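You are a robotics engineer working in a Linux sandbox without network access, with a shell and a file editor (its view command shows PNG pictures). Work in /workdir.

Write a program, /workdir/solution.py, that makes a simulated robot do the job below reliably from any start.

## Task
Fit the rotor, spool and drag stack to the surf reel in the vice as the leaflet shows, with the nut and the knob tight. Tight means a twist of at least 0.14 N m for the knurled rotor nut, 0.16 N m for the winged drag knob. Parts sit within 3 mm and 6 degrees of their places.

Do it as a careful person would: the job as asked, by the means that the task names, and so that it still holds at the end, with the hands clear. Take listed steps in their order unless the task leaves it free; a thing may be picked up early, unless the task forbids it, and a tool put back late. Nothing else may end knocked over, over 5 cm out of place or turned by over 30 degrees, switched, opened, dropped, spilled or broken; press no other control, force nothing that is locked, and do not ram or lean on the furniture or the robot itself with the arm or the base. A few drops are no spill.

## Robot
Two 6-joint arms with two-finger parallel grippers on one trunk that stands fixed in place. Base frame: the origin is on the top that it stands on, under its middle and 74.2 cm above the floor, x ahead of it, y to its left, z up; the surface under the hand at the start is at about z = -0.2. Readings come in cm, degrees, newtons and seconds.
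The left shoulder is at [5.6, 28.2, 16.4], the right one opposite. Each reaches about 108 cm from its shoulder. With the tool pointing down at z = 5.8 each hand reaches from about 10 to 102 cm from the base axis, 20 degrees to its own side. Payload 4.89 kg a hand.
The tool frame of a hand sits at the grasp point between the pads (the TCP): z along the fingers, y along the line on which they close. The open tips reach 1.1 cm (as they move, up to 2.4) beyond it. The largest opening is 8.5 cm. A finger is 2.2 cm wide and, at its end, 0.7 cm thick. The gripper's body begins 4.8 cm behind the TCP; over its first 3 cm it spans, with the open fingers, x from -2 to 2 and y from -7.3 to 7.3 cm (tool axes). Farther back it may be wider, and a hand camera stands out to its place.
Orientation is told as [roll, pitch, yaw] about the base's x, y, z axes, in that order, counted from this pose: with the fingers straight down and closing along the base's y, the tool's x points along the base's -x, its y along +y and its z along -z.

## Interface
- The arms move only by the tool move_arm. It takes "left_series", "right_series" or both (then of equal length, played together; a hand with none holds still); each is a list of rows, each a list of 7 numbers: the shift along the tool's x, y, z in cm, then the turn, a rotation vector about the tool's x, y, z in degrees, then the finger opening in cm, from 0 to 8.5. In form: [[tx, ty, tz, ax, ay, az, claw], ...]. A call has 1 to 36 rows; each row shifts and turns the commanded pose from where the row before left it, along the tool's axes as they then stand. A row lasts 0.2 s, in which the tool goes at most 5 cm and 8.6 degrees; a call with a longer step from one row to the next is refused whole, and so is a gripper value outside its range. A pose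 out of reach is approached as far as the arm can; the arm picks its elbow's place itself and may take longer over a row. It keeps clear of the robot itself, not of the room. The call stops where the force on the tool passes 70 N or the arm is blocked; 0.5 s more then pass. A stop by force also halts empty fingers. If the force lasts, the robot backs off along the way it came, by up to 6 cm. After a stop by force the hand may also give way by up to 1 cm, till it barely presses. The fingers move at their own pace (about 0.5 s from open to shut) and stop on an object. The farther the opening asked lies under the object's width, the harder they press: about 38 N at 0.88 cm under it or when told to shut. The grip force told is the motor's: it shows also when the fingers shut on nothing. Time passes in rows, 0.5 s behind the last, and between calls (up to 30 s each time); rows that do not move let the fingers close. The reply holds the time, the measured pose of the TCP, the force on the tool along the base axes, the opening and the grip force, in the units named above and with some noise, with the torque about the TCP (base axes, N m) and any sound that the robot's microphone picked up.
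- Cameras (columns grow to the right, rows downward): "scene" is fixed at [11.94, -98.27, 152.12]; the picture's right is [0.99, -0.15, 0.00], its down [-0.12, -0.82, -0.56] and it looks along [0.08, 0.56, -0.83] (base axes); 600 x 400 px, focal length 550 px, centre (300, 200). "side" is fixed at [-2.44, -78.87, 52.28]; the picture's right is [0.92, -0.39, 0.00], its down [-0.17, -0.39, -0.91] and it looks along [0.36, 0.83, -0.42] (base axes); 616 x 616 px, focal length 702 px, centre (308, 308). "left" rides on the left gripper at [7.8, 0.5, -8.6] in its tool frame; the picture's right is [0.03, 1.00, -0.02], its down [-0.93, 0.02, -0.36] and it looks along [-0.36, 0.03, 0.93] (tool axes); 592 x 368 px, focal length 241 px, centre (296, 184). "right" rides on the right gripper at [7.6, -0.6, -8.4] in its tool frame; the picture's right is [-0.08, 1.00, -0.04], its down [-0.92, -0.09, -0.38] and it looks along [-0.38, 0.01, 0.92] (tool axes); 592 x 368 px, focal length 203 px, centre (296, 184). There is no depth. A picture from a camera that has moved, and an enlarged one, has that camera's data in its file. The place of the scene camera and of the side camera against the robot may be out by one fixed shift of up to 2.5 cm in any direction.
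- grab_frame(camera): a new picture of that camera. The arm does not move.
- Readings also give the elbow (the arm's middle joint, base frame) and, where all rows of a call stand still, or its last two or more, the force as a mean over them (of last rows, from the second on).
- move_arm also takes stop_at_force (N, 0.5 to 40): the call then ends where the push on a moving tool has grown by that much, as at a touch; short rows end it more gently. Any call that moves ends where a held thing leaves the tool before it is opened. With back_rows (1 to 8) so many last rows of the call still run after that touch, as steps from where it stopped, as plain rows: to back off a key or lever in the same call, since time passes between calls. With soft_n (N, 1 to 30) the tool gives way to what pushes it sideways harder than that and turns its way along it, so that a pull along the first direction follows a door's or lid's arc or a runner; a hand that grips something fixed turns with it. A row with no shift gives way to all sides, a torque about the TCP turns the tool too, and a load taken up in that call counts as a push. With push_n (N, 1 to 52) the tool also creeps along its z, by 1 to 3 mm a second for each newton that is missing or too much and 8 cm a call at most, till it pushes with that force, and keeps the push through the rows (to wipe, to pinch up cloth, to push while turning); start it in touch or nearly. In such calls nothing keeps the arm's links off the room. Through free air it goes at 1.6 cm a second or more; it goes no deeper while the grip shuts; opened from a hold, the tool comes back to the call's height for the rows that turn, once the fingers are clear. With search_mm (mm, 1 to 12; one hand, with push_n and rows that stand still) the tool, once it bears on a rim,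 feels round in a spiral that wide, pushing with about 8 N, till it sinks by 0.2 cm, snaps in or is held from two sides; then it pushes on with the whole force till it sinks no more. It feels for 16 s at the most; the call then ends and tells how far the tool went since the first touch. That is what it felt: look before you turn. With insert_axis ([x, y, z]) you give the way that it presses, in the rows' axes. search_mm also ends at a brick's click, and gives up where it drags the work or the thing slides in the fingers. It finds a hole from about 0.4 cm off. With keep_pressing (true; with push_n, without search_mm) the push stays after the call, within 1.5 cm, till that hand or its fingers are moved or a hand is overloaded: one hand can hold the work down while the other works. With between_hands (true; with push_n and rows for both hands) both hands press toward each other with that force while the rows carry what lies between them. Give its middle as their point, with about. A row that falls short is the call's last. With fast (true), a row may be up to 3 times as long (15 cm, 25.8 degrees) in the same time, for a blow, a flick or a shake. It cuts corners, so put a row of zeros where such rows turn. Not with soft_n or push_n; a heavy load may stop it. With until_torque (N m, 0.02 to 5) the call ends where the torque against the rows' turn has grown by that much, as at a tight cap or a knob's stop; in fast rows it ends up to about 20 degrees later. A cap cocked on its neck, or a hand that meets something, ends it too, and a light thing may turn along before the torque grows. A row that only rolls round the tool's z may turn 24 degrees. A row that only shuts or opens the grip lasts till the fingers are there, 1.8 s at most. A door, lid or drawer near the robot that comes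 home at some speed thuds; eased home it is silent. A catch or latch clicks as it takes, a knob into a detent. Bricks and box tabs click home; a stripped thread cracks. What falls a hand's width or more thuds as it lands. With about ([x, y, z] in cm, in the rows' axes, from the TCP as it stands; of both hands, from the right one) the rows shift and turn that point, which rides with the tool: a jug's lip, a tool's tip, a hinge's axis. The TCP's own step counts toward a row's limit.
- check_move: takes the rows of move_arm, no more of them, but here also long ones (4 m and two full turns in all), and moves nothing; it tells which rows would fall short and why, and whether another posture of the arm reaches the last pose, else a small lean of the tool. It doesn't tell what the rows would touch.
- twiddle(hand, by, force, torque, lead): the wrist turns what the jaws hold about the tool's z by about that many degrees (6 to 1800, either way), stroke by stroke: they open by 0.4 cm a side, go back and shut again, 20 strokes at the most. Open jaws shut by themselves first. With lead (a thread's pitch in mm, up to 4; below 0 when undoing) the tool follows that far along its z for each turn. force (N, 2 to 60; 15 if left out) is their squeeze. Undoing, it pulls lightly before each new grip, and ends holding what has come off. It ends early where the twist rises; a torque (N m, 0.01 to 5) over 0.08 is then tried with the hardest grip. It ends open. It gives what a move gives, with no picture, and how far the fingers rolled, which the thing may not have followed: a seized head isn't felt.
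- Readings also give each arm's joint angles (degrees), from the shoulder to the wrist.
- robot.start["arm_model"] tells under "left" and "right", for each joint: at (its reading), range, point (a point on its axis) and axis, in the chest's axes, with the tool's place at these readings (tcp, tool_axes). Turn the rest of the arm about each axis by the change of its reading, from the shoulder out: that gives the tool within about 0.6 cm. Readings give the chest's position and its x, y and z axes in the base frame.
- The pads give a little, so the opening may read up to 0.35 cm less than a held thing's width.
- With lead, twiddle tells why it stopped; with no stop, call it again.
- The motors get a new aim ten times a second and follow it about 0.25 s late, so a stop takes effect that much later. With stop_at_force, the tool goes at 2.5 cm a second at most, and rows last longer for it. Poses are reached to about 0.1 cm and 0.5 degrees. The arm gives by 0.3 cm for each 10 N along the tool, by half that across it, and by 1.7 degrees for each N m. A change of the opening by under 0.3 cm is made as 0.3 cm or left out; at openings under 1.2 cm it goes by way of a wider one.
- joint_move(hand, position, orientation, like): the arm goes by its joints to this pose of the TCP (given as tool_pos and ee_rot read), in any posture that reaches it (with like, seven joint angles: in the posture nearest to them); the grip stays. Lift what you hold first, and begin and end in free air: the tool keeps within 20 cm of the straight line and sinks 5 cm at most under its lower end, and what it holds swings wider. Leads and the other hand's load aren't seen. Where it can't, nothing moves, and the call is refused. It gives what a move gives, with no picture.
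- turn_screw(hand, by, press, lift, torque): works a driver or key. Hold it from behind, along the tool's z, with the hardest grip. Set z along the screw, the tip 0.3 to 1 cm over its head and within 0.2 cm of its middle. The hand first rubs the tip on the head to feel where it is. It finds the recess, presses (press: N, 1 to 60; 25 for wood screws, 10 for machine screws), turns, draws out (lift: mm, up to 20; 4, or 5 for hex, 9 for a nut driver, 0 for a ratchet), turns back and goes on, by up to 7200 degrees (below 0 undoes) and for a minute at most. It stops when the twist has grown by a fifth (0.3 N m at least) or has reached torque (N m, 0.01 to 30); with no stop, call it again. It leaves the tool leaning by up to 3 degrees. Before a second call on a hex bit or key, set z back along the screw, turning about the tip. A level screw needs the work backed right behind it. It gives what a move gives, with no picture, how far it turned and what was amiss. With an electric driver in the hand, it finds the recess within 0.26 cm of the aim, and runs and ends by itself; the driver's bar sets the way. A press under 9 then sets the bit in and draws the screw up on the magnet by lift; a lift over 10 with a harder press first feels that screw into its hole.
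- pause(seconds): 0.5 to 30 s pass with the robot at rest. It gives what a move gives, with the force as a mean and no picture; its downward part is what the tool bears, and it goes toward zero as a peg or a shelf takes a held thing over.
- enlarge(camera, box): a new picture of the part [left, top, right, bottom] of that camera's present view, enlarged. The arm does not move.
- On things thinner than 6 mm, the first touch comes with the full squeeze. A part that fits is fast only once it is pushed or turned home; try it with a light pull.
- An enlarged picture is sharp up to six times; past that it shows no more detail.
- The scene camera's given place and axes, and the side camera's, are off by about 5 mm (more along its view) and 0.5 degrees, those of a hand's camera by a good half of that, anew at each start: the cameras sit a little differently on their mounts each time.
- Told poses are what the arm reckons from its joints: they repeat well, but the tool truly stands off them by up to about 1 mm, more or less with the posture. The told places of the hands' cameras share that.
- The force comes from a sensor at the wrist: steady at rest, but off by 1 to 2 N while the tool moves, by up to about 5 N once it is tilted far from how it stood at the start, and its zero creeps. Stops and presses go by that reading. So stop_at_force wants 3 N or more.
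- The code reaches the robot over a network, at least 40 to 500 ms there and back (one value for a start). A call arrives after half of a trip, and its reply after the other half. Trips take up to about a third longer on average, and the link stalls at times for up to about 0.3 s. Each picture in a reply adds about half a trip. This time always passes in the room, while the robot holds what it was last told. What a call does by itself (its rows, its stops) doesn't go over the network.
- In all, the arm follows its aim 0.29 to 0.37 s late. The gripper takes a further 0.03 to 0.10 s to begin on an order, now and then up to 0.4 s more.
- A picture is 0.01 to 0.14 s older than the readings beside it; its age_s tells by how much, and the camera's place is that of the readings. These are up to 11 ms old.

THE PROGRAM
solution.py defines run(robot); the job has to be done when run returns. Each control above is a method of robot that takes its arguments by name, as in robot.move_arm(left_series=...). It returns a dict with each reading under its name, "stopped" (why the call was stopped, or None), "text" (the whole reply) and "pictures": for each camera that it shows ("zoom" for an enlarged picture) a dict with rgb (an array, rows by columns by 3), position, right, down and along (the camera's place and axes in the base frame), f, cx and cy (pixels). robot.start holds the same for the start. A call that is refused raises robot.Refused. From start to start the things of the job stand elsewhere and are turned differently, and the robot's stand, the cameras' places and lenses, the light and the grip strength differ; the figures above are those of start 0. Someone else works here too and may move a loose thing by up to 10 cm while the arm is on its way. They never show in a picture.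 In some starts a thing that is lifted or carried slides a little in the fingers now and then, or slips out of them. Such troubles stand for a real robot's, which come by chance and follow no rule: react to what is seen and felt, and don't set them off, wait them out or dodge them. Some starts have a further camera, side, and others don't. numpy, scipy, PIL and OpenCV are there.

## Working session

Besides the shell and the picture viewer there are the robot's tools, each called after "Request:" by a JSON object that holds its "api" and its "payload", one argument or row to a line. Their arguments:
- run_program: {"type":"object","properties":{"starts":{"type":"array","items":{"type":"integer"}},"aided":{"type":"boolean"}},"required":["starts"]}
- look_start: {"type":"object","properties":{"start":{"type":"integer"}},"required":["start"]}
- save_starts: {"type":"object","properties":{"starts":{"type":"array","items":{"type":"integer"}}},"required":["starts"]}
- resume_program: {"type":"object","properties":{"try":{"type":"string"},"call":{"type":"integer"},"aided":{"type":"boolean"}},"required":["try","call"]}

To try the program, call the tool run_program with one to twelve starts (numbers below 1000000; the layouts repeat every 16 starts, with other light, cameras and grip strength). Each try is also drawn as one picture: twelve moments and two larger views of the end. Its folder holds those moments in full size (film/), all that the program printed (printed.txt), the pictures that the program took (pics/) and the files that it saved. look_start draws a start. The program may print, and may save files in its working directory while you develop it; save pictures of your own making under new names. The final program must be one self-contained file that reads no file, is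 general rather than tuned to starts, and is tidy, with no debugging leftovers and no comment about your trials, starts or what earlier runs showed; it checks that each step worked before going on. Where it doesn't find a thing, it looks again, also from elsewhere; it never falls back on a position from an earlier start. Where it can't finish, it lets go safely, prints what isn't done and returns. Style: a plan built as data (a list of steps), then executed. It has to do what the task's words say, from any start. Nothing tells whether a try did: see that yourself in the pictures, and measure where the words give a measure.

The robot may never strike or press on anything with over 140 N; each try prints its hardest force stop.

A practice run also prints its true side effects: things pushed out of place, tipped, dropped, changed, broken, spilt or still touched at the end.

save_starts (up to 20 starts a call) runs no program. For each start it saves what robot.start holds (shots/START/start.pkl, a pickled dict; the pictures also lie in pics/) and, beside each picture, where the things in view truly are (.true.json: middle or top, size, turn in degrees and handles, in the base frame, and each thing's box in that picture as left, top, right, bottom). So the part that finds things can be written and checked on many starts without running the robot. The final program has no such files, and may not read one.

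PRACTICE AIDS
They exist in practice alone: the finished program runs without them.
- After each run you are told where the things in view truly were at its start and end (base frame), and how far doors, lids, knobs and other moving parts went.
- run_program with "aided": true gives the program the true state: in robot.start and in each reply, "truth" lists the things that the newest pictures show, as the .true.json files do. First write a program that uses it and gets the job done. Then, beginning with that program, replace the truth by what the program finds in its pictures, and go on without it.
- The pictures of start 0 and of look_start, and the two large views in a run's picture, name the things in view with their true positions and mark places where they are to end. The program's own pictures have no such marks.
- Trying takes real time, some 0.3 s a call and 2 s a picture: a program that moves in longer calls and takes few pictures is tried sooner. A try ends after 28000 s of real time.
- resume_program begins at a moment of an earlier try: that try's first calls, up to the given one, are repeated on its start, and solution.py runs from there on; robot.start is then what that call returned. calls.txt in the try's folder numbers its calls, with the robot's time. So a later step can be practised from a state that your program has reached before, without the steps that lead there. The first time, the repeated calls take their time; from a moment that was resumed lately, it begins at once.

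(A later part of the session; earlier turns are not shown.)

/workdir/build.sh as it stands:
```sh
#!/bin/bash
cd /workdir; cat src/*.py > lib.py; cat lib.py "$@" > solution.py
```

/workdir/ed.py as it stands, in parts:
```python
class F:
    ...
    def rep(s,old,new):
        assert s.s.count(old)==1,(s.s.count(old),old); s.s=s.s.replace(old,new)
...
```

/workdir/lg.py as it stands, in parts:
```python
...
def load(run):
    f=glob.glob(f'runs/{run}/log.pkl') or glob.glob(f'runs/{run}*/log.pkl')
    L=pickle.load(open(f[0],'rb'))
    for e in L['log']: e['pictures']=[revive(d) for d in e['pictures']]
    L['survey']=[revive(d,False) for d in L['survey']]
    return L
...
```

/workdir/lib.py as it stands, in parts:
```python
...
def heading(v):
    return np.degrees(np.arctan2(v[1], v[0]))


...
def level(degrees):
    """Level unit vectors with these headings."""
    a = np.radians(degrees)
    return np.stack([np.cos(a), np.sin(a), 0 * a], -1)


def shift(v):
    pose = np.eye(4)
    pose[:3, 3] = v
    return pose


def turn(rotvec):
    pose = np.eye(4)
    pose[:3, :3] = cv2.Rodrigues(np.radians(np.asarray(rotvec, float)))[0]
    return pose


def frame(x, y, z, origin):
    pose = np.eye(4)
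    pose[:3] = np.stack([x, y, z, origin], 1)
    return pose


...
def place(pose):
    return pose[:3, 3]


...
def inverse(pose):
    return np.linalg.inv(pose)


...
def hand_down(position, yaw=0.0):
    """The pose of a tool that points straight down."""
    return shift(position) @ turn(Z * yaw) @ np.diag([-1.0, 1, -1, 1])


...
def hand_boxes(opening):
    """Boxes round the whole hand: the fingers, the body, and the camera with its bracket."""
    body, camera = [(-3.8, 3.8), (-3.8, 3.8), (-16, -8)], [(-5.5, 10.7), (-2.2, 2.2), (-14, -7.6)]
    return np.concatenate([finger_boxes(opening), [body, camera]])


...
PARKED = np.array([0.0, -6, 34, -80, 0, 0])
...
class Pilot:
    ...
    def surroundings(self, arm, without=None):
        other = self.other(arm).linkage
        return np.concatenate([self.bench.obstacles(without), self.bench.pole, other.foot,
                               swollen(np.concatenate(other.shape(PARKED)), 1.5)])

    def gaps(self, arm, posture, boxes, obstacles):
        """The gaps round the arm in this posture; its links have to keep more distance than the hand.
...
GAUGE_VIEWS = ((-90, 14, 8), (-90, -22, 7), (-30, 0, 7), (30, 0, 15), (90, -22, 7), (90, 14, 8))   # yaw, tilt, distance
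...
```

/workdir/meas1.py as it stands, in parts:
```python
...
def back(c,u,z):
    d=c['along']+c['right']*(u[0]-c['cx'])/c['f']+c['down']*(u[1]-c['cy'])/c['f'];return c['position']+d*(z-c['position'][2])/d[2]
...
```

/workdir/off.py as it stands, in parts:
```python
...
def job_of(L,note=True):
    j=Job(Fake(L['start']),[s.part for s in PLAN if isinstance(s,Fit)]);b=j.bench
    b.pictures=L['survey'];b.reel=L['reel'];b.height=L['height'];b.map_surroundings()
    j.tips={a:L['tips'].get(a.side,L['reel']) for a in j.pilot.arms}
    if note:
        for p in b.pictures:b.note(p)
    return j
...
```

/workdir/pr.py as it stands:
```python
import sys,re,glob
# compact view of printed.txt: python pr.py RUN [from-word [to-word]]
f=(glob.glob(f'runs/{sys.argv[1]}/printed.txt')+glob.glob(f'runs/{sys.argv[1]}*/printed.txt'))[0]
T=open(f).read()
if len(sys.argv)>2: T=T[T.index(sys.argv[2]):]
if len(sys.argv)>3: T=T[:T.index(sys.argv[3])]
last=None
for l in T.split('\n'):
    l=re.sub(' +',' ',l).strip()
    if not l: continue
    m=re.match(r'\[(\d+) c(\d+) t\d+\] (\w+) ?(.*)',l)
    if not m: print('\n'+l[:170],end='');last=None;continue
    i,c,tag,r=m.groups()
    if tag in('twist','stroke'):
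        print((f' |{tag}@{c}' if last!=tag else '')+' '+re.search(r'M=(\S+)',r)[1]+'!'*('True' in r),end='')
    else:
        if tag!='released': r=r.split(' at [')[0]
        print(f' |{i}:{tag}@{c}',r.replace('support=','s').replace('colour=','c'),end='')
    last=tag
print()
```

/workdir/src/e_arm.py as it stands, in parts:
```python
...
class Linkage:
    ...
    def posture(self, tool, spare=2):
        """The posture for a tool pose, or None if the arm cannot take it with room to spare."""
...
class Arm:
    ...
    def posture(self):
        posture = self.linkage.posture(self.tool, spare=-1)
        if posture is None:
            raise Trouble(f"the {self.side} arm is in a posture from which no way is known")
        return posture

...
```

```bash
cd /workdir && sed -n 340,700p src/g_job.py; cat src/h_plan.py
```

```text
        """Sees how the part lies in the fingers now. Returns how far it is off from where it was thought to be."""
        part, held = arm.load
        if min(abs(arm.opening - grip.width) for grip in part.grips) > 0.5:
            raise Lost(f"the {part.name} slipped out of the fingers")
        pose = arm.tool @ held
        picture = arm.look_at(part.middle(pose), 1.15 * part.radius + 0.9)
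        pinch = arm.tool @ shift(Z * (finger_reach(arm.opening) - 0.5))
        now, support = refine(part, pose, [picture], near(pose, [0.03, 0.02, 0.02, 1, 1, 1], pinch))
        self.trace("held", part, now, [picture], support=support, colour=likeness(part, now, picture), d=place(inverse(arm.tool) @ now) - place(held), r=rotvec_of(inverse(arm.tool) @ now @ inverse(held)), _expected=pose)
        if support < 0.65:
            guesses = [pinch @ shift(Z * depth) @ turn([roll, pitch, 0]) @ inverse(pinch) @ pose
                       for depth in (-0.3, 0, 0.3, 0.6) for roll in (-3, 0, 3) for pitch in range(-24, 25, 8)]
            slid = locate(part, guesses, within(1.1, 0.1, 0.15, step=0.04) @ pinch[:3, :3].T, [picture],
                          near(pose, [0.2, 0.02, 0.1, 2, 4, 1], pinch))
            now, support = max((now, support), slid, key=lambda fit: fit[1])
            self.trace("slid", part, now, [picture], support=support, colour=likeness(part, now, picture), d=place(inverse(arm.tool) @ now) - place(held), r=rotvec_of(inverse(arm.tool) @ now @ inverse(held)))
        if support > 0.45:
            arm.load = part, inverse(arm.tool) @ now
        return np.max(norm(moved(arm.load[1], part.body) - moved(held, part.body)))

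    # -------- putting it on the shaft

    def on_shaft(self, arm, height, yaw=0.0):
        return self.tips[arm] @ shift(Z * height) @ turn(Z * yaw)

    def awkwardness(self, arm, tool, opening):
        """How cramped a pose at the shaft is, and how far the hand has to turn to take it."""
        obstacles = self.pilot.surroundings(arm, place(self.bench.reel))
        if arm.linkage.posture(tool, spare=5) is None:
            return np.inf
        room = self.pilot.room(arm, tool, hand_boxes(opening), obstacles)
        return crowding(room) + norm(rotvec_of(inverse(arm.tool) @ tool)) / 1500

    def roomiest_yaw(self, arm, yaws, height, local, opening):
        """The best of these turns about the shaft for a hand that comes down it, posed so, as far as this height."""
        return min(yaws, key=lambda yaw: sum(self.awkwardness(arm, self.on_shaft(arm, stop, yaw) @ local, opening)
                                             for stop in (3, height)))

    def sidelong_way(self, arm, step, local, opening):
        """For a hand that holds a part from the side: how awkward it is at best, at which turn, and how low the foot gets."""
        height = max(step.seat, -1 - carry(local, Z * finger_reach(opening))[2]) + 1.3
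        yaw = self.roomiest_yaw(arm, range(0, 360, 10), height, local, opening)

        def awkwardness(foot):
            return self.awkwardness(arm, self.on_shaft(arm, foot, yaw) @ local, opening)

        at_best = awkwardness(height)
        while height > step.seat and awkwardness(height - 0.3) < 3:
            height -= 0.3
        return at_best, yaw, height

    def foot_height(self, arm):
        return (inverse(self.tips[arm]) @ arm.tool @ arm.load[1])[2, 3]

    def has_entered(self, arm):
        """Whether the shaft is well inside the part's bore, or as far as it gets before the fingertips meet the stack."""
        fingertips = carry(arm.tool, corners_of(finger_boxes(arm.opening)[:2]))[..., 2].min()
        grounded = any(fingertips < bounds_of(shape)[2, 1] + 0.03 for shape in self.bench.fitted)
        return self.foot_height(arm) < (-0.13 if grounded else -0.3)

    def rise(self, arm):
        arm.glide(self.pilot.standoff(arm, arm.tool, Z, max(self.bench.reel[2, 3] + 6.5 - arm.tool[2, 3], 1)), 2)

    def thread(self, arm, step):
        """Lowers the part in the fingers over the shaft as far as the hand can go, and lets go of it."""
        part, held = arm.load
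        if angle_between(-Z, held[:3, 2]) > TILTS[-1] + 1:
            _, yaw, limit = self.sidelong_way(arm, step, inverse(held), arm.opening + FINGER_PLAY)
        else:
            yaws = range(0, 360, 15) if step.yaw is None else [step.yaw]
            yaw, limit = self.roomiest_yaw(arm, yaws, step.seat, inverse(held), arm.opening + FINGER_PLAY), -np.inf
        self.yaws[part] = yaw

        def tool_for(height):
            return self.on_shaft(arm, height, yaw) @ inverse(arm.load[1])

        self.pilot.travel(arm, tool_for(3))
        for _ in range(4):
            for _ in range(4):
                arm.glide(tool_for(1), 1)
                if self.check_load(arm) < 0.2:
                    break
            arm.settle(tool_for(0.5))
            fingertips = carry(inverse(arm.load[1]), Z * finger_reach(arm.opening))[2]
            lowest = max(step.seat - 0.15, DEEPEST - fingertips, limit)
            hit = arm.feel(tool_for(max(lowest, -0.8)), TOUCH, 0.15)
            self.trace("down", part, None, [], hit=hit, foot=self.foot_height(arm), F=arm.force)
            if not (entered := self.has_entered(arm)):
                arm.bear([arm.tool] * 2, 6, search_mm=3)
                self.trace("searched", part, None, [], foot=self.foot_height(arm), F=arm.force, text=arm.readings["stopped"])
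            elif not hit:
                arm.feel(tool_for(lowest), TOUCH, 0.4)
                self.trace("down", part, None, [], foot=self.foot_height(arm), F=arm.force)
            if entered or self.foot_height(arm) < -0.2:
                arm.release(arm.opening + FINGER_PLAY)
                self.rise(arm)
                return
        self.rise(arm)
        raise Trouble(f"the {part.name} does not go over the shaft")

    def press(self, arm, step, force):
        """Presses on a fitted part with the fingertips, astride the shaft. Returns by how much they stop too high."""
        opening, face = step.press.opening, step.press.face
        local = hand_down(Z * finger_reach(opening))
        expected = max(step.seat + face, step.press.deepest)
        yaws = range(0, 360, 30) if len(step.part.yaws) == 1 else self.yaws[step.part] + np.array([90, 270])
        yaw = self.roomiest_yaw(arm, yaws, expected, local, opening)

        def tool_for(height):
            return self.on_shaft(arm, max(height, step.press.deepest), yaw) @ local

        above = tool_for(max(expected, 0) + 2.5)
        self.pilot.travel(arm, above, opening)
        if not arm.feel(tool_for(expected + 0.5), TOUCH, 0.5) or force > TOUCH:
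            arm.feel(tool_for(expected - 0.5), force, 0.12)
        excess = arm.tool[2, 3] - tool_for(expected)[2, 3]
        self.trace("pressed", step.part, None, [], excess=excess, F=arm.force)
        arm.glide(above, 2.5)
        return excess

    def set_down(self, arm, tool):
        """Lowers the part in the fingers towards this pose of the tool until it rests, and lets go without a nudge."""
        self.pilot.travel(arm, self.pilot.standoff(arm, shift(Z) @ tool, -tool[:3, 2], 5))
        if not arm.feel(shift(Z) @ tool, TOUCH, 0.45):
            arm.feel(tool, TOUCH)
        for _ in range(2):
            arm.release(arm.opening + FINGER_PLAY / 2)
        arm.glide(shift(Z * 0.2) @ arm.tool @ shift(-Z * 1.5), 0.5)
        self.back_out(arm)

    def put_back(self, arm, pose, tool):
        """Sets the part in the fingers down where it was taken from."""
        self.set_down(arm, shift(place(pose) - place(tool @ arm.load[1])) @ tool)

    def turn_over(self, arm, grasp):
        """Lays a toppled part down in the open, as much nearer to upright as the grasp allows. Returns the spot."""
        laid = grasp.local @ turn(Y * grasp.swing)
        bounds = bounds_of(moved(laid @ arm.load[1], arm.load[0].body))
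        laid = shift(-np.r_[bounds[:2].mean(1), bounds[2, 0] + 0.1]) @ laid
        obstacles, boxes = self.pilot.surroundings(arm), hand_boxes(grasp.opening + FINGER_PLAY)
        next_hold = hand_down(place(laid), heading((laid @ arm.load[1])[:3, 2]))

        def demerit(spot, room):
            apart = gap_between(moved(shift(spot), balls(Z * 6, 6)), obstacles)
            return norm(spot - place(self.bench.reel)) / 30 + self.bother(arm, spot) - min(room, 7) / 3 - apart / 4

        def cramp(tool):
            return sum(crowding(self.pilot.room(arm, tool @ shift(-Z * off), boxes, obstacles, low=True) - 2) for off in (0, 8))

        spots = sorted(self.bench.open_spots(), key=lambda open_spot: demerit(*open_spot))[:40]
        stands = [(demerit(spot, room), shift(spot) @ turn(Z * yaw)) for spot, room in spots for yaw in range(0, 360, 30)]
        costs = [cost + cramp(stand @ laid) + min(cramp(stand @ next_hold), 6) + min(cramp(stand @ next_hold @ turn(Y * 50)), 2)
                 for cost, stand in stands]
        if min(costs, default=np.inf) > HOPELESS / 2:
            raise Trouble("there is no open place on the bench")
        stand = stands[np.argmin(costs)][1]
        self.trace("laying", arm.load[0], stand, [], cost=min(costs), cramp=cramp(stand @ laid), at=place(stand))
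        self.set_down(arm, stand @ laid)
        return place(stand)

    def sees_seated(self, arm, step):
        """Whether the camera shows the part on its seat, from where the hand is or else from two more sides."""
        part, pictures = step.part, []
        seat = self.on_shaft(arm, step.seat, self.yaws[part])
        while len(pictures) < 3:
            pictures.append(self.pilot.close_up(arm, part.middle(seat), part.radius, pictures) if pictures
                            else arm.look_at(part.middle(seat), part.radius + 1.5))
            pose, support = refine(part, seat, pictures[-1:], near(seat, [0.02] * 3 + [0.5] * 3, seat))
            self.trace("seated", part, pose, pictures[-1:], support=support, colour=likeness(part, pose, pictures[-1]))
            if support > 0.5 and likeness(part, pose, pictures[-1]) > 0.42:
                return True
        return False

    def is_home(self, arm, step):
        """Whether the part is on its seat. Where the fingertips reach it, they press it home and feel its height."""
        within_reach = step.seat + step.press.face > step.press.deepest
        if not within_reach and self.sees_seated(arm, step):
            return True
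        for force in (10, 20, 35):
            excess = self.press(arm, step, force)
            if excess < 0.22:
                return (within_reach and excess > -0.25) or self.sees_seated(arm, step)
        raise Trouble(f"the {step.part.name} sticks {excess:.1f} cm above its seat")

    def align(self, arm, step):
        """Turns a fitted part about the shaft until it stands as the leaflet shows. Tells whether it had to."""
        part, seat = step.part, self.on_shaft(arm, step.seat, step.yaw)
        for attempt in range(5):
            pictures = self.pilot.close_ups(arm, part.middle(seat), part.radius)
            pose, _ = refine(part, best_turn(part, seat, range(360), pictures), pictures)
            error = heading((inverse(seat) @ pose)[:3, 0])
            self.trace("aligned", part, pose, pictures, error=error)
            if abs(error) < 3:
                return attempt > 0
            turns = [seat @ turn(Z * yaw) for yaw in np.linspace(error, 0, int(abs(error) / 3) + 2)]
            hold = min((grip.tool(yaw, 0, 0) for grip in part.grips for yaw in grip.yaws),
                       key=lambda hold: sum(self.awkwardness(arm, stop @ hold, 2) for stop in [*turns[::8], seat]))
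            apart = part.grips[0].width + FINGER_PLAY
            self.pilot.travel(arm, self.pilot.standoff(arm, turns[0] @ hold, Z, 5), apart)
            if not arm.feel(turns[0] @ hold, TOUCH, 0.4):
                arm.grip(0)
                arm.play([pose @ hold for pose in turns[1:]], stop_at_force=12)
                self.trace("turned", part, None, [], F=arm.force, M=arm.moment, w=arm.opening, stopped=arm.readings["stopped"])
                arm.grip(apart)
            self.rise(arm)
        raise Trouble(f"the {part.name} stays turned by {error:.0f} degrees")

    def bring(self, step, found, failed):
        """One try at getting a part that was found onto the shaft. Tells whether it left the fingers near the shaft."""
        part, pose, grasp, lifted = found.part, found.pose, None, False
        try:
            grasp, pose = self.choose_grasp(step, found, failed)
            failed.append(pose @ grasp.local)
            self.approach(part, pose, grasp)
            if isinstance(grasp.grip, Dab):
                self.bench.expect(step.part, self.drag_clear(grasp.arm, part, pose))
                return False
            self.take(step.part, pose @ part.stance, grasp)
            lifted = True
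            self.lift(grasp.arm, pose)
            if grasp.swing is not None:
                self.bench.expect(step.part, self.turn_over(grasp.arm, grasp))
                return False
            self.thread(grasp.arm, step)
            return True
        except Lost as loss:
            print(f"Looking again: {loss}.")
            if lifted:
                failed.pop()
        except Trouble as trouble:
            print(f"Trying again: {trouble}.")
            if lifted and grasp.arm.load:
                self.put_back(grasp.arm, pose @ part.stance, pose @ grasp.local)
                lifted = False
            if not lifted:
                self.bench.expect(step.part, place(pose))
        return lifted and norm(place(grasp.arm.tool) - place(self.bench.reel)) < 11

    def fit(self, step):
        part, failed, last_seen = step.part, [], place(self.bench.reel)
        guises, found = [part, *TOPPLED.get(part, [])], self.find(part, [part], last_seen)
        for attempt in range(ATTEMPTS):
            if attempt or not found:
                found = self.find(part, guises, last_seen) or self.find(part, guises, last_seen)
            if not found:
                raise Trouble(f"the {part.name} is nowhere to be seen")
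            at_the_shaft = self.bring(step, found, failed)
            arm = self.pilot.arm
            last_seen = carry(arm.tool, Z * 2)
            if at_the_shaft and self.is_home(arm, step):
                if step.yaw is not None:
                    self.align(arm, step)
                self.bench.mount(part, self.on_shaft(arm, step.seat, self.yaws[part]))
                return
            self.look_down(last_seen)
        raise Trouble(f"the {part.name} could not be brought to the shaft")

    # -------- screwing it down

    def wring(self, arm, enough):
        """Grips the part and turns it on in small steps. Returns the greatest twist that it has withstood."""
        arm.rest()
        idle, greatest = arm.moment[2], 0.0
        arm.grip(0)
        for _ in range(12):
            arm.play([arm.tool @ turn(Z * 3.5)])
            at_once = arm.moment[2]
            arm.rest()
            greatest = max(greatest, (at_once + arm.moment[2]) / 2 - idle)
            self.trace("twist", None, None, [], M=(at_once + arm.moment[2]) / 2 - idle, w=arm.opening)
            if greatest >= enough:
                break
        return greatest

    def screw_down(self, arm, step, height):
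        """Screws a part down from this height in half turns, then wrings it until it bears well over the twist asked for."""
        part, grip = step.part, step.part.grips[0]
        apart, twists = 2 * part.radius + FINGER_PLAY, []
        tools = [self.on_shaft(arm, height, self.yaws[part]) @ grip.tool(yaw, 0, 0) for yaw in grip.yaws]
        tool = min((tool for tool in tools if arm.linkage.posture(tool) is not None),
                   key=lambda tool: abs(arm.linkage.posture(tool)[5] + 50))
        self.pilot.travel(arm, self.pilot.standoff(arm, tool, Z, 3), apart)
        if arm.feel(tool, TOUCH, 0.5):
            raise Trouble(f"the fingers do not get round the {part.name}")
        for _ in range(30):
            arm.settle(tool)
            if not twists:
                arm.grip(0)
                stroke = 90 - arm.posture[5]
                resisted = arm.play(arm.roll(stroke), until_torque=0.12, push_n=3)
                self.trace("stroke", part, None, [], stopped=bool(resisted), M=arm.moment[2], F=arm.force, w=arm.opening)
                arm.grip(apart)
                height = max(height - THREAD_PITCH * stroke / 360, step.seat)
            if twists or resisted:
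                twist = self.wring(arm, 1.6 * step.twist)
                arm.grip(apart)
                if twist > step.twist:
                    twists.append(twist)
                if twist >= 1.6 * step.twist or sum(twist > 1.15 * step.twist for twist in twists) == 3:
                    break
            arm.follow(arm.roll(-180 if arm.posture[5] > 30 else 0))
            tool = self.on_shaft(arm, height) @ grip.tool(heading(-(inverse(self.tips[arm]) @ arm.tool)[:3, 0]), 0, 0)
        else:
            raise Trouble(f"the {part.name} does not get tight")
        self.yaws[part] = heading(-(inverse(self.tips[arm]) @ arm.tool)[:3, 0])
        self.rise(arm)
        excess = self.press(arm, step, TOUCH)
        if excess > 0.25:
            raise Trouble(f"the {part.name} is fast {excess:.1f} cm above its seat")

    def tighten(self, step):
        """Tightens a part. If it has dragged along the one under it, that is set right and the twist is tried again."""
        for height in (step.seat + THREAD_LENGTH, step.seat, step.seat, step.seat):
            self.screw_down(self.pilot.arm, step, height)
            if step.over is None or not self.align(self.pilot.arm, step.over):
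                return
        raise Trouble(f"the {step.part.name} keeps turning the {step.over.part.name}")

    # -------- leaving

    def let_go(self):
        """Frees the working hand wherever it is. What it holds is first lowered until it rests on something."""
        arm = self.pilot.arm
        if arm.load:
            arm.feel(shift(Z * (self.bench.height - arm.tool[2, 3])) @ arm.tool, TOUCH, 0.45)
        arm.release(arm.opening + FINGER_PLAY)
        self.back_out(arm)

    def withdraw(self):
        for arm in self.pilot.arms:
            self.pilot.park(arm)

    def trace(self, *a, **k):
        pass


# ---------------------------------------------------------------- the plan

THREAD_PITCH = 0.1
THREAD_LENGTH = 0.62


@dataclass(frozen=True)
class Do:
    what: str
    skill: object

    def __str__(self):
        return self.what

    def execute(self, job):
        self.skill(job)


@dataclass(frozen=True)
class Press:
    """How a part is pressed home: the fingers' opening, the height of the face they meet, how far down they get."""
    opening: float
    face: float
    deepest: float = DEEPEST


@dataclass(frozen=True)
class Fit:
    """Put a part on the shaft. Its foot ends at the height seat, counted from the shaft's tip."""
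    part: Part
    seat: float
    press: Press
    yaw: float = None   # its turn against the reel, if that matters

    def __str__(self):
        return f"fit the {self.part.name}"

    def execute(self, job):
        job.fit(self)


@dataclass(frozen=True)
class Tighten:
    """Screw a part down to its seat, with at least this twist (N m)."""
    part: Part
    seat: float
    press: Press
    twist: float
    over: Fit = None   # the step that fitted the part under it, if that one has to keep its turn

    def __str__(self):
        return f"tighten the {self.part.name}"

    def execute(self, job):
        job.tighten(self)


INTO_THE_SPOOL = Press(1.1, 0.15, deepest=-1.4)
FIT_ROTOR = Fit(ROTOR, -7.33, Press(1.7, 2.15), yaw=0)
PLAN = [
    Do("survey the bench", Job.survey),
    Do("measure the reel", Job.measure_reel),
    Do("take stock of the parts", Job.take_stock),
    Fit(BEARING, -7.98, Press(1.5, 0.8)),
    Fit(CLUTCH, -7.15, Press(1.7, 1.2)),
    Fit(HOOD, -7.6, Press(1.7, 1.85)),
    FIT_ROTOR,
    Fit(NUT, -4.53, Press(1.4, 1.35)),
    Tighten(NUT, -5.15, Press(1.4, 1.35), twist=0.14, over=FIT_ROTOR),
    Fit(CLICK, -3.78, Press(1.2, 0.75)),
    Fit(SPOOL, -5.15, Press(4.0, 4.35)),
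    Fit(CARBON, -2.58, INTO_THE_SPOOL),
    Fit(STEEL, -2.43, INTO_THE_SPOOL),
    Fit(CARBON, -2.28, INTO_THE_SPOOL),
    Fit(BRONZE, -2.13, INTO_THE_SPOOL),
    Fit(CARBON, -1.98, INTO_THE_SPOOL),
    Fit(PLATE, -1.8, Press(1.2, 0.6)),
    Fit(KNOB, -0.55, Press(1.4, 2.3)),
    Tighten(KNOB, -1.17, Press(1.4, 2.3), twist=0.16),
    Do("take the hands away", Job.withdraw),
]


def run(robot):
    job = Job(robot, [step.part for step in PLAN if isinstance(step, Fit)])
    for index, step in enumerate(PLAN):
        try:
            step.execute(job)
        except Exception as trouble:   # whatever has gone wrong, the hands have to let go and leave
            print(f"Could not {step}: {trouble}.")
            print("Not done: " + "; ".join(map(str, PLAN[index:])) + ".")
            for way_out in (job.let_go, job.withdraw):
                with contextlib.suppress(Trouble):
                    way_out()
            return
        print(f"Done: {step}.")
```

```bash
cd /workdir && cat src/c_vision.py | sed -n 1,140p; cat t53.py; cat off.py; cat ed.py; cat ov.sh
```

```text
# ---------------------------------------------------------------- pictures

BENCH_COLOUR = np.array([135, 150, 146])
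COARSE = 2   # by how much a picture is shrunk for a wide search


def lookup(image, pixels):
    """The image's values at these pixel places, nought outside it."""
    flat = pixels.reshape(-1, pixels.shape[-2], 2).astype(np.float32) - 0.5
    values = cv2.remap(image, flat, None, cv2.INTER_LINEAR)
    return values.reshape(pixels.shape[:-1] + image.shape[2:])


class Picture:
    """A picture from a hand's camera, placed with that camera's present calibration."""

    def __init__(self, raw, camera, tool, opening):
        self.camera, self.tool, self.opening = camera, tool, opening
        self.rgb = np.asarray(raw["rgb"], np.uint8)
        self.size = np.array(self.rgb.shape[1::-1])
        self.f, self.centre = raw["f"], np.array([raw["cx"], raw["cy"]])
        self.told = frame(raw["right"], raw["down"], raw["along"], raw["position"])

    @property
    def pose(self):
        return self.told @ self.camera.correction

    def project(self, points):
        local = carry(inverse(self.pose), points)
        return self.centre + self.f * local[..., :2] / np.maximum(local[..., 2:], 0.1)

    def rays(self, pixels):
        local = np.concatenate([(pixels - self.centre) / self.f, np.ones_like(pixels[..., :1])], -1)
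        return unit(local @ self.pose[:3, :3].T)

    def shows(self, pixels):
        return lookup(self.unhidden, pixels) > 0

    def mask(self, shape, point):
        """Marks as hidden what this shape covers in front of the point."""
        depths = carry(inverse(self.pose), shape[:, :3])[:, 2]
        ahead = (depths > 2 * shape[:, 3] + 0.3) & (depths < carry(inverse(self.pose), point)[2] - 1.5)
        for pixel, radius in zip(self.project(shape[ahead, :3]), self.f * (shape[ahead, 3] + 0.1) / depths[ahead]):
            cv2.circle(self.unhidden, pixel.astype(int).tolist(), int(radius), 0, -1)

    @cached_property
    def unhidden(self):
        """0 where the hand's own fingers or other known things hide the view, else 1."""
        mask = np.ones(self.rgb.shape[:2], np.uint8)
        for corners in self.project(carry(self.tool, corners_of(finger_boxes(self.opening)))):
            cv2.fillConvexPoly(mask, cv2.convexHull(corners.astype(np.int32)), 0)
        return mask

    @cached_property
    def colours(self):
        """The picture with exposure and colour cast taken out, reckoned from the pale bench in it."""
        sample = cv2.blur(self.rgb, (7, 7))[::4, ::4].reshape(-1, 3) + 1.0
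        bright = sample[sample.min(1) > 0.45 * np.percentile(sample.min(1), 95)]
        green = np.log(bright[:, 1] / bright[:, 0])
        low, high = np.percentile(green, [65, 90])
        bench = np.median(bright[(green >= low) & (green <= high)], axis=0)
        return (self.rgb * (BENCH_COLOUR / bench)).astype(np.float32)

    @cached_property
    def grain(self):
        """The contrast that noise alone makes from one pixel to the next."""
        rows = self.colours[::4]
        return np.median(norm(ndimage.gaussian_filter1d(rows, 1.0, axis=1, order=1)) / (rows.mean(2) + 20))

    @cached_property
    def hsv(self):
        return cv2.cvtColor(cv2.GaussianBlur(self.colours, (0, 0), 0.7), cv2.COLOR_RGB2HSV)

    @cached_property
    def edges(self):
        return 2.5 * cv2.GaussianBlur(edge_field(self.colours, 0.03), (0, 0), 1.0)

    @cached_property
    def coarse_edges(self):
        small = cv2.resize(self.colours, None, fx=1 / COARSE, fy=1 / COARSE, interpolation=cv2.INTER_AREA)
        shown = cv2.resize(self.unhidden, small.shape[1::-1])[..., None]
        return cv2.GaussianBlur(edge_field(small, 0.03) * shown, (0, 0), 1.2)

    def from_above(self, image, chart, height):
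        """An image of this picture's size, redrawn on the chart as if all of it lay at this height."""
        corners = np.array([[0, 0], [1, 0], [0, 1]])
        origin, right, down = carry(inverse(self.pose), np.c_[chart.places(corners), np.full(3, height)])
        lens = np.array([[self.f, 0, self.centre[0] - 0.5], [0, self.f, self.centre[1] - 0.5], [0, 0, 1]])
        warp = lens @ np.c_[down - origin, right - origin, origin]
        return cv2.warpPerspective(image, warp, chart.shape[::-1], flags=cv2.INTER_LINEAR | cv2.WARP_INVERSE_MAP)

    def levelled(self, target, reach):
        """The ground round the target as a camera in the same place would show it looking straight down."""
        chart, eye = Chart(target - reach, target + reach, 0.1), place(self.pose)
        cy, cx = (eye[:2] - chart.low) / chart.cell + 0.5
        raw = dict(rgb=self.from_above(self.rgb, chart, target[2]), f=(eye[2] - target[2]) / chart.cell, cx=cx, cy=cy,
                   right=Y, down=X, along=-Z, position=eye)
        return Picture(raw, Camera(), self.tool, self.opening)


class Chart:
    """A raster over a level rectangle; its first index runs along x, its second along y."""

    def __init__(self, low, high, cell):
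        self.low, self.cell = np.array(low[:2], float), cell
        self.shape = tuple(int(n) for n in (np.array(high[:2]) - self.low) / cell)

    def places(self, indices):
        return self.low + self.cell * np.asarray(indices)


def is_bare(colours):
    """Where the colours are those of the bare bench, lit or shaded."""
    red, green, blue = np.moveaxis(np.log((colours + 1) / BENCH_COLOUR), -1, 0)
    return (np.abs(green - red - 0.02) < 0.065) & (np.abs(green - blue) < 0.07) & (np.abs(green + 0.15) < 0.55)


def edge_field(colours, faint):
    """Thin edges of a picture as (cos, sin) of twice their normal's angle, up to 1 long."""
    smooth = cv2.GaussianBlur(np.log(colours + 20), (0, 0), 1.0)
    gx, gy = cv2.Sobel(smooth, -1, 1, 0) / 8, cv2.Sobel(smooth, -1, 0, 1) / 8
    double = np.dstack([(gx * gx - gy * gy).sum(2), (2 * gx * gy).sum(2)])
    strength = np.sqrt(norm(double))
    normal = np.arctan2(double[..., 1], double[..., 0]) / 2
    step = np.dstack([np.cos(normal), np.sin(normal)])
    pixels = grid(*map(np.arange, strength.shape))[..., ::-1] + 0.5
    ridge = (strength >= lookup(strength, pixels + step)) & (strength > lookup(strength, pixels - step))
    weight = ridge * strength ** 2 / (strength ** 2 + faint ** 2)
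    return (unit(double) * weight[..., None]).astype(np.float32)


# ---------------------------------------------------------------- fitting a part's edges

def outline(part, pose, picture):
    """Points on the part's visible edges (its own frame), their normals in the picture, their play in pixels."""
    eye = carry(inverse(pose @ part.stance), place(picture.pose))
    pieces = [edge.seen_from(eye) for edge in part.edges]
    points, tangents = map(np.concatenate, zip(*pieces))
    points, onward = carry(part.stance, points), carry(part.stance, points + 0.01 * tangents)
    rough = np.repeat([edge.rough for edge in part.edges], [len(piece[0]) for piece in pieces])
# draws the map of a run
from off import *
from PIL import Image
ims=[]
for r in sys.argv[1:]:
    L=load(r);j=job_of(L,False);b=j.bench
    print(place(b.reel),heading(b.reel[:3,0]),b.walls.ravel(),[place(p.pose)[:2].round() for p in b.pictures[::2]])
    layers = np.array([p.from_above(np.dstack([p.colours, p.unhidden]), b.chart, b.height) for p in b.pictures])
    im=np.ma.median(np.ma.array(layers[..., :3], mask=np.repeat(layers[..., 3:] < 0.99, 3, axis=-1)), axis=0).filled(0).clip(0,255).astype(np.uint8)
    im=cv2.resize(im,None,fx=2,fy=2)
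    cv2.drawContours(im,cv2.findContours(cv2.resize(b.bare.astype(np.uint8),None,fx=2,fy=2),cv2.RETR_LIST,cv2.CHAIN_APPROX_NONE)[0],-1,(0,255,0),1)
    px=lambda p:tuple(((np.array(p[:2])-b.chart.low)*4)[::-1].astype(int).tolist())
    for s in b.backdrop: cv2.circle(im,px(s),0,(255,0,0),-1)
    for w in b.walls: cv2.line(im,px(w[:2]*w[2]+200*np.array([-w[1],w[0]])),px(w[:2]*w[2]-200*np.array([-w[1],w[0]])),(255,255,0),1)
    ims.append(im[::-1,::-1])
Image.fromarray(np.hstack(ims)).save('m.png')
from lg import *
np.set_printoptions(suppress=True,linewidth=170,precision=2)
class Fake:
    class Refused(Exception): pass
    def __init__(s,start): s.start=start
def job_of(L,note=True):
    j=Job(Fake(L['start']),[s.part for s in PLAN if isinstance(s,Fit)]);b=j.bench
    b.pictures=L['survey'];b.reel=L['reel'];b.height=L['height'];b.map_surroundings()
    j.tips={a:L['tips'].get(a.side,L['reel']) for a in j.pilot.arms}
    if note:
        for p in b.pictures:b.note(p)
    return j
def put(arm,tool):
    arm.readings[arm.side+'_tool_pos']=place(tool);arm.readings[arm.side+'_ee_rot']=Rotation.from_matrix((tool@hand_down([0,0,0]))[:3,:3]).as_euler('xyz',degrees=True)
def silhouette(im,p,shape,col=(255,0,0)):
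    m=np.zeros(im.shape[:2],np.uint8);d=carry(inverse(p.pose),shape[:,:3])[:,2];ok=d>shape[:,3]+2
    for u,r in zip(p.project(shape[ok,:3]),p.f*shape[ok,3]/d[ok]):
        if np.abs(u).max()<1e4: cv2.circle(m,u.astype(int).tolist(),int(r),1,-1)
    cv2.drawContours(im,cv2.findContours(m,cv2.RETR_EXTERNAL,cv2.CHAIN_APPROX_NONE)[0],-1,col,1);return im
def wire(im,p,boxes,pose,col=(0,255,0)):
    for b in boxes:
        c=p.project(carry(pose,grid(*b)))
        for ax in range(3):
            for u,v in np.moveaxis(c,ax,2).reshape(-1,2,2):
                if max(np.abs(u).max(),np.abs(v).max())<1e4: cv2.line(im,u.astype(int).tolist(),v.astype(int).tolist(),col,1,cv2.LINE_AA)
    return im
def bright(p): return np.ascontiguousarray((255*np.clip(p.colours/230,0,1)**.7).astype(np.uint8))
class F:
    def __init__(s,n): import glob; s.n=(glob.glob(f'src/{n}*')+[n])[0]; s.s=open(s.n).read()
    def __enter__(s): return s
    def __exit__(s,*a):
        if a[0] is None: open(s.n,'w').write(s.s)
    def rep(s,old,new):
        assert s.s.count(old)==1,(s.s.count(old),old); s.s=s.s.replace(old,new)
    def cut(s,a,b,new=''):
        i=s.s.index(a); j=s.s.index(b,i) if b else len(s.s); s.s=s.s[:i]+new+s.s[j:]
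#!/bin/bash
# overview of a run: ./ov.sh 023
for d in runs/$1_*; do echo "== ${d#runs/} $(grep -c '^Done' $d/printed.txt)/20"; grep -E "^(Trying|Looking|Could|[A-Za-z]*Error)|NOTE|STOP" $d/printed.txt | grep -v "it sank" | tr -s ' ' | cut -c1-150 | uniq -c | sed 's/^ *1 //'; done
```

```bash
cd /workdir && python pr.py 049_start3001 | cut -c1-200 | grep -v "STOP.*arm was blocked;" | head -70; cat t43.py
```

```text
Done: survey the bench. |0:gauge@25 x=[0. 0. 0. 0. 0. 0.] good=0.0
Done: measure the reel.
Done: take stock of the parts.
Done: fit the pinion bearing.
Done: fit the roller clutch.
Looking again: the clutch hood has been moved.
Could not fit the clutch hood: the clutch hood is nowhere to be seen.
Not done: fit the clutch hood; fit the surf reel rotor; fit the knurled rotor nut; tighten the knurled rotor nut; fit the click wheel; fit the surf reel spool; fit the ca
real 303 s, cpu 42 s
# offline kinematic rehearsal of toppled recoveries
from off import *
import time,collections
rng=np.random.default_rng(int(sys.argv[1]))
def play(self,poses,**o):
    for p in poses: assert self.linkage.posture(p,spare=-1) is not None
    put(self,poses[-1]);self.readings[self.side+'_grip_width']=max(self.claw,W[0] if self.claw<W[0] and W[1] else 0);self.readings[self.side+'_grasp_force']=20
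Arm.play=play
W=[0,False]
Job.clutter=lambda *a:balls([],0);Job.inspect_again=lambda *a:None;Job.check_load=lambda *a:0
def approach(self,part,pose,grasp):
    arm,tool=grasp.arm,pose@grasp.local;hover=tool@shift(-Z*(part.height-grasp.grip.low+.9));arm.claw=grasp.opening;W[:]=grasp.grip.width,True
    self.pilot.travel(arm,self.pilot.standoff(arm,hover,-tool[:3,2],5));arm.glide(tool)
Job.approach=approach
def tr(self,tag,part,pose,pics,**v):
    if tag=='grasp': print(f" [{v['side'][0]} {v['kind']} c{v['cost']:.1f} t{v['tilt']:.0f} sw{v['swing']}]",end='')
    if tag=='laying': print(f" lay c{v['cost']:.1f} {v['at'][:2]}",end='')
    if tag=='down': print(f" down {v['foot']:.1f}",end='')
Job.trace=tr
for r in sys.argv[2:]:
    L=load('035_start'+r);j=job_of(L);b=j.bench
    for a in j.pilot.arms: put(a,a.linkage.tool(PARKED))
    for step in PLAN:
        if not isinstance(step,Fit): continue
        l=b.leads(step.part,.3)
        if l: b.forget(l[0],step.part.radius+.7)
        for g in TOPPLED.get(step.part,[]):
            while True:
                pose=shift(np.r_[place(b.reel)[:2]+rng.uniform(-1,1,2)*[18,25],b.height])@turn(Z*rng.uniform(0,360))
                if gap_between(moved(pose,g.body),np.concatenate([b.obstacles(),b.pole]+[a.linkage.foot for a in j.pilot.arms]))>0.2: break
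            print(r,g.name[-6:],int(tilt_of(g.stance)),place(pose)[:2].round(),end='');t=time.time()
            for a in j.arms_for(place(pose)):
                v=j.pilot.viewpoint(a,place(pose),g.radius,[],[])
                if v is not None: j.pilot.travel(a,v);break
            ok=j.bring(step,Find(1,g,pose,[]),[])
            try:
                if ok: j.press(j.pilot.arm,step,10)
                else: j.pilot.park(j.pilot.arm)
            except Trouble as e: print('AFTER',e);put(j.pilot.arm,j.pilot.arm.linkage.tool(PARKED))
            b.sightings[step.part]=np.empty((0,3))
            print(' %.0fs'%(time.time()-t))
        b.mount(step.part,b.reel@shift(Z*step.seat))
```

```bash
cd /workdir && cat src/c_vision.py | sed -n 140,330p; python pr.py 049_start4025 | cut -c1-300 | grep -v "STOP.*arm was blocked;" | head -70; grep gauge runs/049_*/printed.txt | cut -c1-200
```

```text
    rough = np.repeat([edge.rough for edge in part.edges], [len(piece[0]) for piece in pieces])
    pixels = picture.project(carry(pose, points))
    along = unit(picture.project(carry(pose, onward)) - pixels)
    play = np.hypot(0.7, np.hypot(rough, 0.012) * picture.f / norm(eye))
    return points, along[:, ::-1] * [1, -1], play


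def doubled(normals):
    return np.stack([normals[..., 0] ** 2 - normals[..., 1] ** 2, 2 * normals[..., 0] * normals[..., 1]], -1)


def correlate(image, kernel):
    image, kernel = np.atleast_3d(image, kernel.astype(np.float32))
    return sum(cv2.filter2D(image[..., i], -1, kernel[..., i], borderType=cv2.BORDER_CONSTANT)
               for i in range(image.shape[2]))


def slide_onto(part, pose, shifts, pictures):
    """Picks the shift of a guessed pose by which its outline lies best on the edges. Returns score and pose."""
    middle = carry(pose @ part.stance, part.edges[0].points.mean(0))
    scores = 0
    for picture in pictures:
        points, normals, _ = outline(part, pose, picture)
        offsets = np.round((picture.project(carry(pose, points)) - picture.project(middle)) / COARSE).astype(int)
        half = np.abs(offsets).max()
        kernel = np.zeros((2 * half + 1, 2 * half + 1, 2))
        np.add.at(kernel, (offsets[:, 1] + half, offsets[:, 0] + half), doubled(normals) / len(points))
        scores += lookup(correlate(picture.coarse_edges, kernel), picture.project(middle + shifts) / COARSE)
    return scores.max(), shift(shifts.reshape(-1, 3)[scores.argmax()]) @ pose


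def match_edges(part, pose, picture, reach):
    """Pairs the outline with the edges next to it. Returns a pose's misfits and the count of points tried."""
    points, normals, play = outline(part, pose, picture)
    pixels = picture.project(carry(pose, points))
    steps = np.arange(-16, 16.1, 0.5)
    lines = pixels[:, None] + normals[:, None] * steps[:, None]
    profiles = lookup(picture.colours, np.clip(lines, 1, picture.size - 1))
    slope = norm(ndimage.gaussian_filter1d(profiles, 2.0, axis=1, order=1))
    contrast = slope / (profiles.mean(2) + 20)
    crest = (slope >= np.roll(slope, 1, 1)) & (slope > np.roll(slope, -1, 1)) & (contrast > max(0.006, 1.7 * picture.grain))
    merit = crest * np.sqrt(contrast) * np.exp(-0.5 * (steps / (reach * play[:, None])) ** 2)
    index = merit[:, 1:-1].argmax(1) + 1
    rows = np.arange(len(points))
    before, at, after = (slope[rows, index + i] for i in (-1, 0, 1))
    offset = steps[index] + 0.25 * np.clip((after - before) / (2 * at - before - after + 1e-9), -1, 1)
    shown = picture.shows(pixels)
    found = (merit[rows, index] > 1e-3) & shown
    edges = pixels + normals * offset[:, None]

    def misfit(other):
        return (((picture.project(carry(other, points)) - edges) * normals).sum(1) / play)[found]
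    return misfit, max(shown.sum(), len(points) / 3)


def tamed(misfits, scale):
    """Misfits with the large ones cut down, so that stray edges weigh little."""
    return scale * np.sign(misfits) * np.sqrt(np.log1p((misfits / scale) ** 2))


def refine(part, pose, pictures, belief=lambda pose: []):
    """Fits the outline to the edges. Returns the pose and the share of the outline that lies on edges."""
    for reach in (5, 3, 2, 2):
        matches = [match_edges(part, pose, picture, reach) for picture in pictures]

        def misfits(x):
            other = pose @ shift(x[:3]) @ turn(x[3:] * 20)
            return np.concatenate([tamed(misfit(other), reach / 2) for misfit, _ in matches] + [belief(other), x])
        x = least_squares(misfits, np.zeros(6), max_nfev=12).x
        pose = pose @ shift(x[:3]) @ turn(x[3:] * 20)
    support = np.mean([np.sum(np.abs(misfit(pose)) < 1.5) / count for misfit, count in matches])
    return pose, support


def locate(part, guesses, shifts, pictures, belief=lambda pose: []):
    """Of the guesses, each with any of the shifts, the pose that the pictures bear out best, and its support."""
    slid = sorted((slide_onto(part, guess, shifts, pictures) for guess in guesses), key=lambda fit: -fit[0])
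    return max((refine(part, pose, pictures, belief) for _, pose in slid[:4]), key=lambda fit: fit[1])


def best_turn(part, pose, yaws, pictures):
    """The pose turned about its z axis by that one of the angles with which the outline lies best on the edges."""
    def merit(turned):
        outlines = [(picture, *outline(part, turned, picture)) for picture in pictures]
        return sum(np.mean(lookup(picture.edges, picture.project(carry(turned, points))) * doubled(normals))
                   for picture, points, normals, _ in outlines)
    return max((pose @ turn(Z * yaw) for yaw in yaws), key=merit)


def hunt(part, spot, reach, pictures):
    """The pose of a part that stands or leans within reach of this spot, and its support."""
    shifts = within(reach, reach, 1.1, step=0.08)
    leans = [np.eye(4)] + [turn(level(side) * tilt) for tilt in (13, 27) for side in range(0, 360, 45)]
    yaws = sorted(part.yaws, key=lambda yaw: -slide_onto(part, shift(spot) @ turn(Z * yaw), shifts, pictures)[0])
    best = locate(part, [shift(spot) @ lean @ turn(Z * yaw) for lean in leans for yaw in yaws[:3]], shifts, pictures)
    for step in (6, 3):
        if len(part.yaws) > 1:
            best = refine(part, best_turn(part, best[0], range(360), pictures), pictures)
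        nudged = [best[0] @ turn(step * axis) for axis in (X, Y, -X, -Y)]
        best = max(best, locate(part, nudged, within(0.5, 0.5, 0.3), pictures), key=lambda fit: fit[1])
    return best


def within(*reach, step=0.07):
    """A lattice of shifts that go this far either way along x, y and z."""
    return grid(*(np.linspace(-r, r, 2 * int(r / step) + 1) for r in reach))


def near(expected, spread, axes=np.eye(4)):
    """The belief that a pose is as expected, give or take a spread along and about each of these axes."""
    def belief(pose):
        change = inverse(axes) @ pose @ inverse(expected) @ axes
        return np.r_[place(change), rotvec_of(change)] / spread
    return belief


def likeness(part, pose, picture):
    """How well the colours at this pose are the part's, from 0 to 1."""
    pose = pose @ part.stance

    def share(band):
        pixels = picture.project(carry(pose, band.seen_from(carry(inverse(pose), place(picture.pose)))))
        shown = picture.shows(pixels)
        return np.sum(lookup(band.colour.likeness(picture.hsv), pixels) * shown) / (shown.sum() + 1)
    return np.prod([*map(share, part.bands)]) ** (1 / len(part.bands)) * np.prod([*map(share, part.telltales)])


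def sightings(part, picture, ground):
    """Places where a picture from straight above shows rings and colours like the part's, as (x, y, score)."""
    depth = place(picture.pose)[2] - ground - part.bands[0].height
    scale = picture.f / depth
    half = int(max(band.outer for band in part.bands) * scale) + 2
    offsets = grid(*[np.arange(-half, half + 1.0)] * 2)[..., ::-1]
    radii = {radius for band in part.bands for radius in (band.inner, band.outer)}
    rings = sum(np.clip(1 - np.abs(norm(offsets) - radius * scale), 0, 1) / radius ** 0.5 for radius in radii)
    score = correlate(picture.edges, doubled(unit(offsets)) * rings[..., None] / rings.sum())
    for band in part.bands:
        width = max((band.outer - band.inner) / 2, 0.8 / scale)
        area = np.clip(1 - np.abs(norm(offsets) / scale - (band.inner + band.outer) / 2) / width, 0, 1)
        share = correlate(band.colour.likeness(picture.hsv) * picture.unhidden, area / area.sum())
        score *= np.maximum(share, 0) ** (1 / len(part.bands))
    peaks = (score > 0.2) & (score == ndimage.maximum_filter(score, 2 * half))
    rays = picture.rays(np.argwhere(peaks)[:, ::-1] + 0.5)
    return np.c_[place(picture.pose)[:2] - rays[:, :2] / rays[:, 2:] * depth, score[peaks]]


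def novelties(before, after, ground):
    """Places where something has turned up between two pictures from the same spot above, as (x, y, score)."""
    chart, pair = Chart(place(after.pose) - 34, place(after.pose) + 34, 0.15), (before, after)
    shown = ndimage.binary_erosion(np.all([p.from_above(p.unhidden, chart, ground) for p in pair], axis=0), iterations=3)
    flats = [np.log(p.from_above(cv2.GaussianBlur(p.colours, (0, 0), 1.0), chart, ground) / 160 + 0.1) for p in pair]
    old, new = (flat - cv2.GaussianBlur(flat, (0, 0), 8) for flat in flats * shown[..., None])
    change = new - np.clip(new, cv2.erode(old, None), cv2.dilate(old, None))
    score = cv2.GaussianBlur(np.minimum(4 * np.minimum(norm(change), norm(new)), 1.2), (0, 0), 4)
    peaks = (score > 0.25) & (score == ndimage.maximum_filter(score, 31))
    return np.c_[chart.places(np.argwhere(peaks)), score[peaks]]


@dataclass
class Camera:
    """What is known of a hand's camera beyond the data that come with its pictures."""
    correction: np.ndarray = field(default_factory=lambda: np.eye(4))

    def calibrate(self, views, tip):
        """Finds the correction with which all views of the bare shaft agree. Returns the shaft's tip, or None."""
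        guesses = [shift(tip + Z * rise) for rise in (-0.8, 0, 0.8)]
        upright = near(guesses[1], [2, 2, 1, 0.2, 0.2, 0.2], guesses[1])
        marks = np.outer([0, -7.6], Z)
        seen = [view.project(carry(locate(SHAFT, guesses, within(2, 2, 0, step=0.05), [view], upright)[0], marks))
                for view in views]
        misfits = [lambda pose: np.ravel([view.project(carry(pose, marks)) for view in views]) - np.ravel(seen)]

        def all_misfits(x):
            self.correction = shift(x[:3]) @ turn(x[3:6])
            return np.concatenate([misfit(shift(x[6:])) for misfit in misfits] + [x[:6] / 0.3])
        x = np.r_[np.zeros(6), tip]
        for reach in (6, 3, 2.5, 2.5):
            x = least_squares(all_misfits, x, loss="soft_l1").x
            all_misfits(x)
            misfits = [match_edges(SHAFT, shift(x[6:]), view, reach)[0] for view in views]
        if np.mean(np.abs(all_misfits(x)) < 1.5) > 0.72:
            return x[6:]
        self.correction = np.eye(4)
        return None



Done: survey the bench. |0:gauge@25 x=[0. 0. 0. 0. 0. 0.] good=0.0
Done: measure the reel.
Done: take stock of the parts.
Done: fit the pinion bearing.
Done: fit the roller clutch.
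Could not fit the clutch hood: the clutch hood is nowhere to be seen.
Not done: fit the clutch hood; fit the surf reel rotor; fit the knurled rotor nut; tighten the knurled rotor nut; fit the click wheel; fit the surf reel spool; fit the ca
real 295 s, cpu 43 s
runs/049_start3001/printed.txt:  [0 c25 t52] gauge x=[0. 0. 0. 0. 0. 0.] good=0.0
runs/049_start3001/printed.txt:  [1 c37 t75] gauge x=[-0.12 -0.15  0.12 -0.13 -0.43  0.54] good=1.0 at [55.22 23.04 16.45] tilt 0.0 yaw 0.0
runs/049_start3001/printed.txt:  [2 c37 t75] gauge x=[0. 0. 0. 0. 0. 0.] good=0.0
runs/049_start4025/printed.txt:  [0 c25 t49] gauge x=[0. 0. 0. 0. 0. 0.] good=0.0
runs/049_start4025/printed.txt:  [1 c37 t69] gauge x=[-0.06 -0.2  -0.72  0.1   0.25  0.16] good=1.0 at [55.22 22.86 16.68] tilt 0.0 yaw 0.0
runs/049_start4025/printed.txt:  [2 c37 t69] gauge x=[0. 0. 0. 0. 0. 0.] good=0.0
```

```bash
cd /workdir && python - <<'E'
from ed import F
with F('f') as f:
    f.rep('''        """A wide and a closer picture from straight above this spot, by the first of the arms that gets there."""
        for arm in arms:
            tool = frame(Y, X, -Z, np.array([x, y, 48.0])) @ inverse(arm.mount)
''','''        """A wide and a closer picture from straight above this spot, by the first of the arms that gets there."""
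        ahead = self.bench.across()
        for arm in arms:
            tool = frame(np.cross(Z, ahead), ahead, -Z, np.array([x, y, 48.0])) @ inverse(arm.mount)
''')
with F('d') as f:
    f.rep('''    def fix_reel(self, tip):''','''    def across(self):
        """The robot's axis that points most nearly from the bench's front to its back."""
        return X if self.reel is None else level(90 * round(heading(self.reel[:3, 0]) / 90))

    def fix_reel(self, tip):''')
E
./build.sh x_trace.py; cat > t54.py <<'E'
from off import *
for r in sys.argv[1:]:
    L=load(r);j=job_of(L);b=j.bench
    print(b.walls, b.robots_back)
    tip=place(b.reel)
    for arm in j.pilot.arms:
        print(arm.side, arm.linkage.shoulder, arm.linkage.offset, j.pilot.gaps(arm,PARKED,hand_boxes(8.5),j.pilot.surroundings(arm)))
        for yaw, tilt, distance in GAUGE_VIEWS:
            tool = hand_down(tip, heading(tip - arm.linkage.shoulder) + yaw) @ turn(Y * tilt) @ shift(-Z * distance)
            p=arm.linkage.posture(tool)
            print('  ',p,j.pilot.gaps(arm,p,hand_boxes(8.5),j.pilot.surroundings(arm)))
E
python t54.py 049_start3001
```

```text
[[ 0.99 -0.14 85.97]
 [ 0.14  0.99 72.59]
 [-0.99  0.14  8.62]] [-8.57  0.95]
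left [ 7.88 42.05 15.22] 13.391990999999999 [ 5.77  4.    4.    4.   -4.14  2.97]
   [-17.03  -2.32 102.5   -6.88  16.38  94.99] [ 5.77  4.    4.    4.   -5.88  0.65]
   [  6.01  -2.15 101.37   4.47 -19.34 119.53] [ 5.77  4.    4.    4.   -3.83  2.97]
   [ -7.52  -3.78 103.13  -5.99   1.46  44.26] [ 5.77  4.    4.    4.   -4.6   2.97]
   [ -7.78  -5.48  93.01  -5.98   1.49 -16.  ] [ 5.77  4.    4.    4.   -4.62  2.97]
   [-21.61  -0.16 103.78  -5.55  24.88 -89.74] [ 5.77  4.    4.    4.   -6.77 -0.5 ]
   [  1.67  -3.67 100.97  -0.5  -12.34 -66.01] [ 5.77  4.    4.    4.   -4.04  2.97]
right [  7.66 -41.95  16.17] 13.397256000000004 [6.54 4.   4.   4.   4.   3.  ]
   [40.42 41.65 39.95 -1.77 10.14 76.09] [6.72 4.   4.   4.   4.   3.  ]
   [ 54.56  43.55  42.87  -3.93 -26.6   90.48] [6.72 4.   4.   4.   4.   1.44]
   [46.1  41.22 42.44 -4.74 -3.95 21.97] [6.72 4.   4.   4.   4.   2.58]
   [ 46.51  44.44  24.78  -4.71  -3.98 -37.62] [6.72 4.   4.   4.   4.   2.52]
   [  37.53   42.33   40.95    1.18   17.86 -107.43] [6.72 4.   4.   4.   4.   3.  ]
   [ 51.84  42.46  41.17  -4.91 -18.39 -92.41] [6.72 4.   4.   4.   4.   1.78]
```

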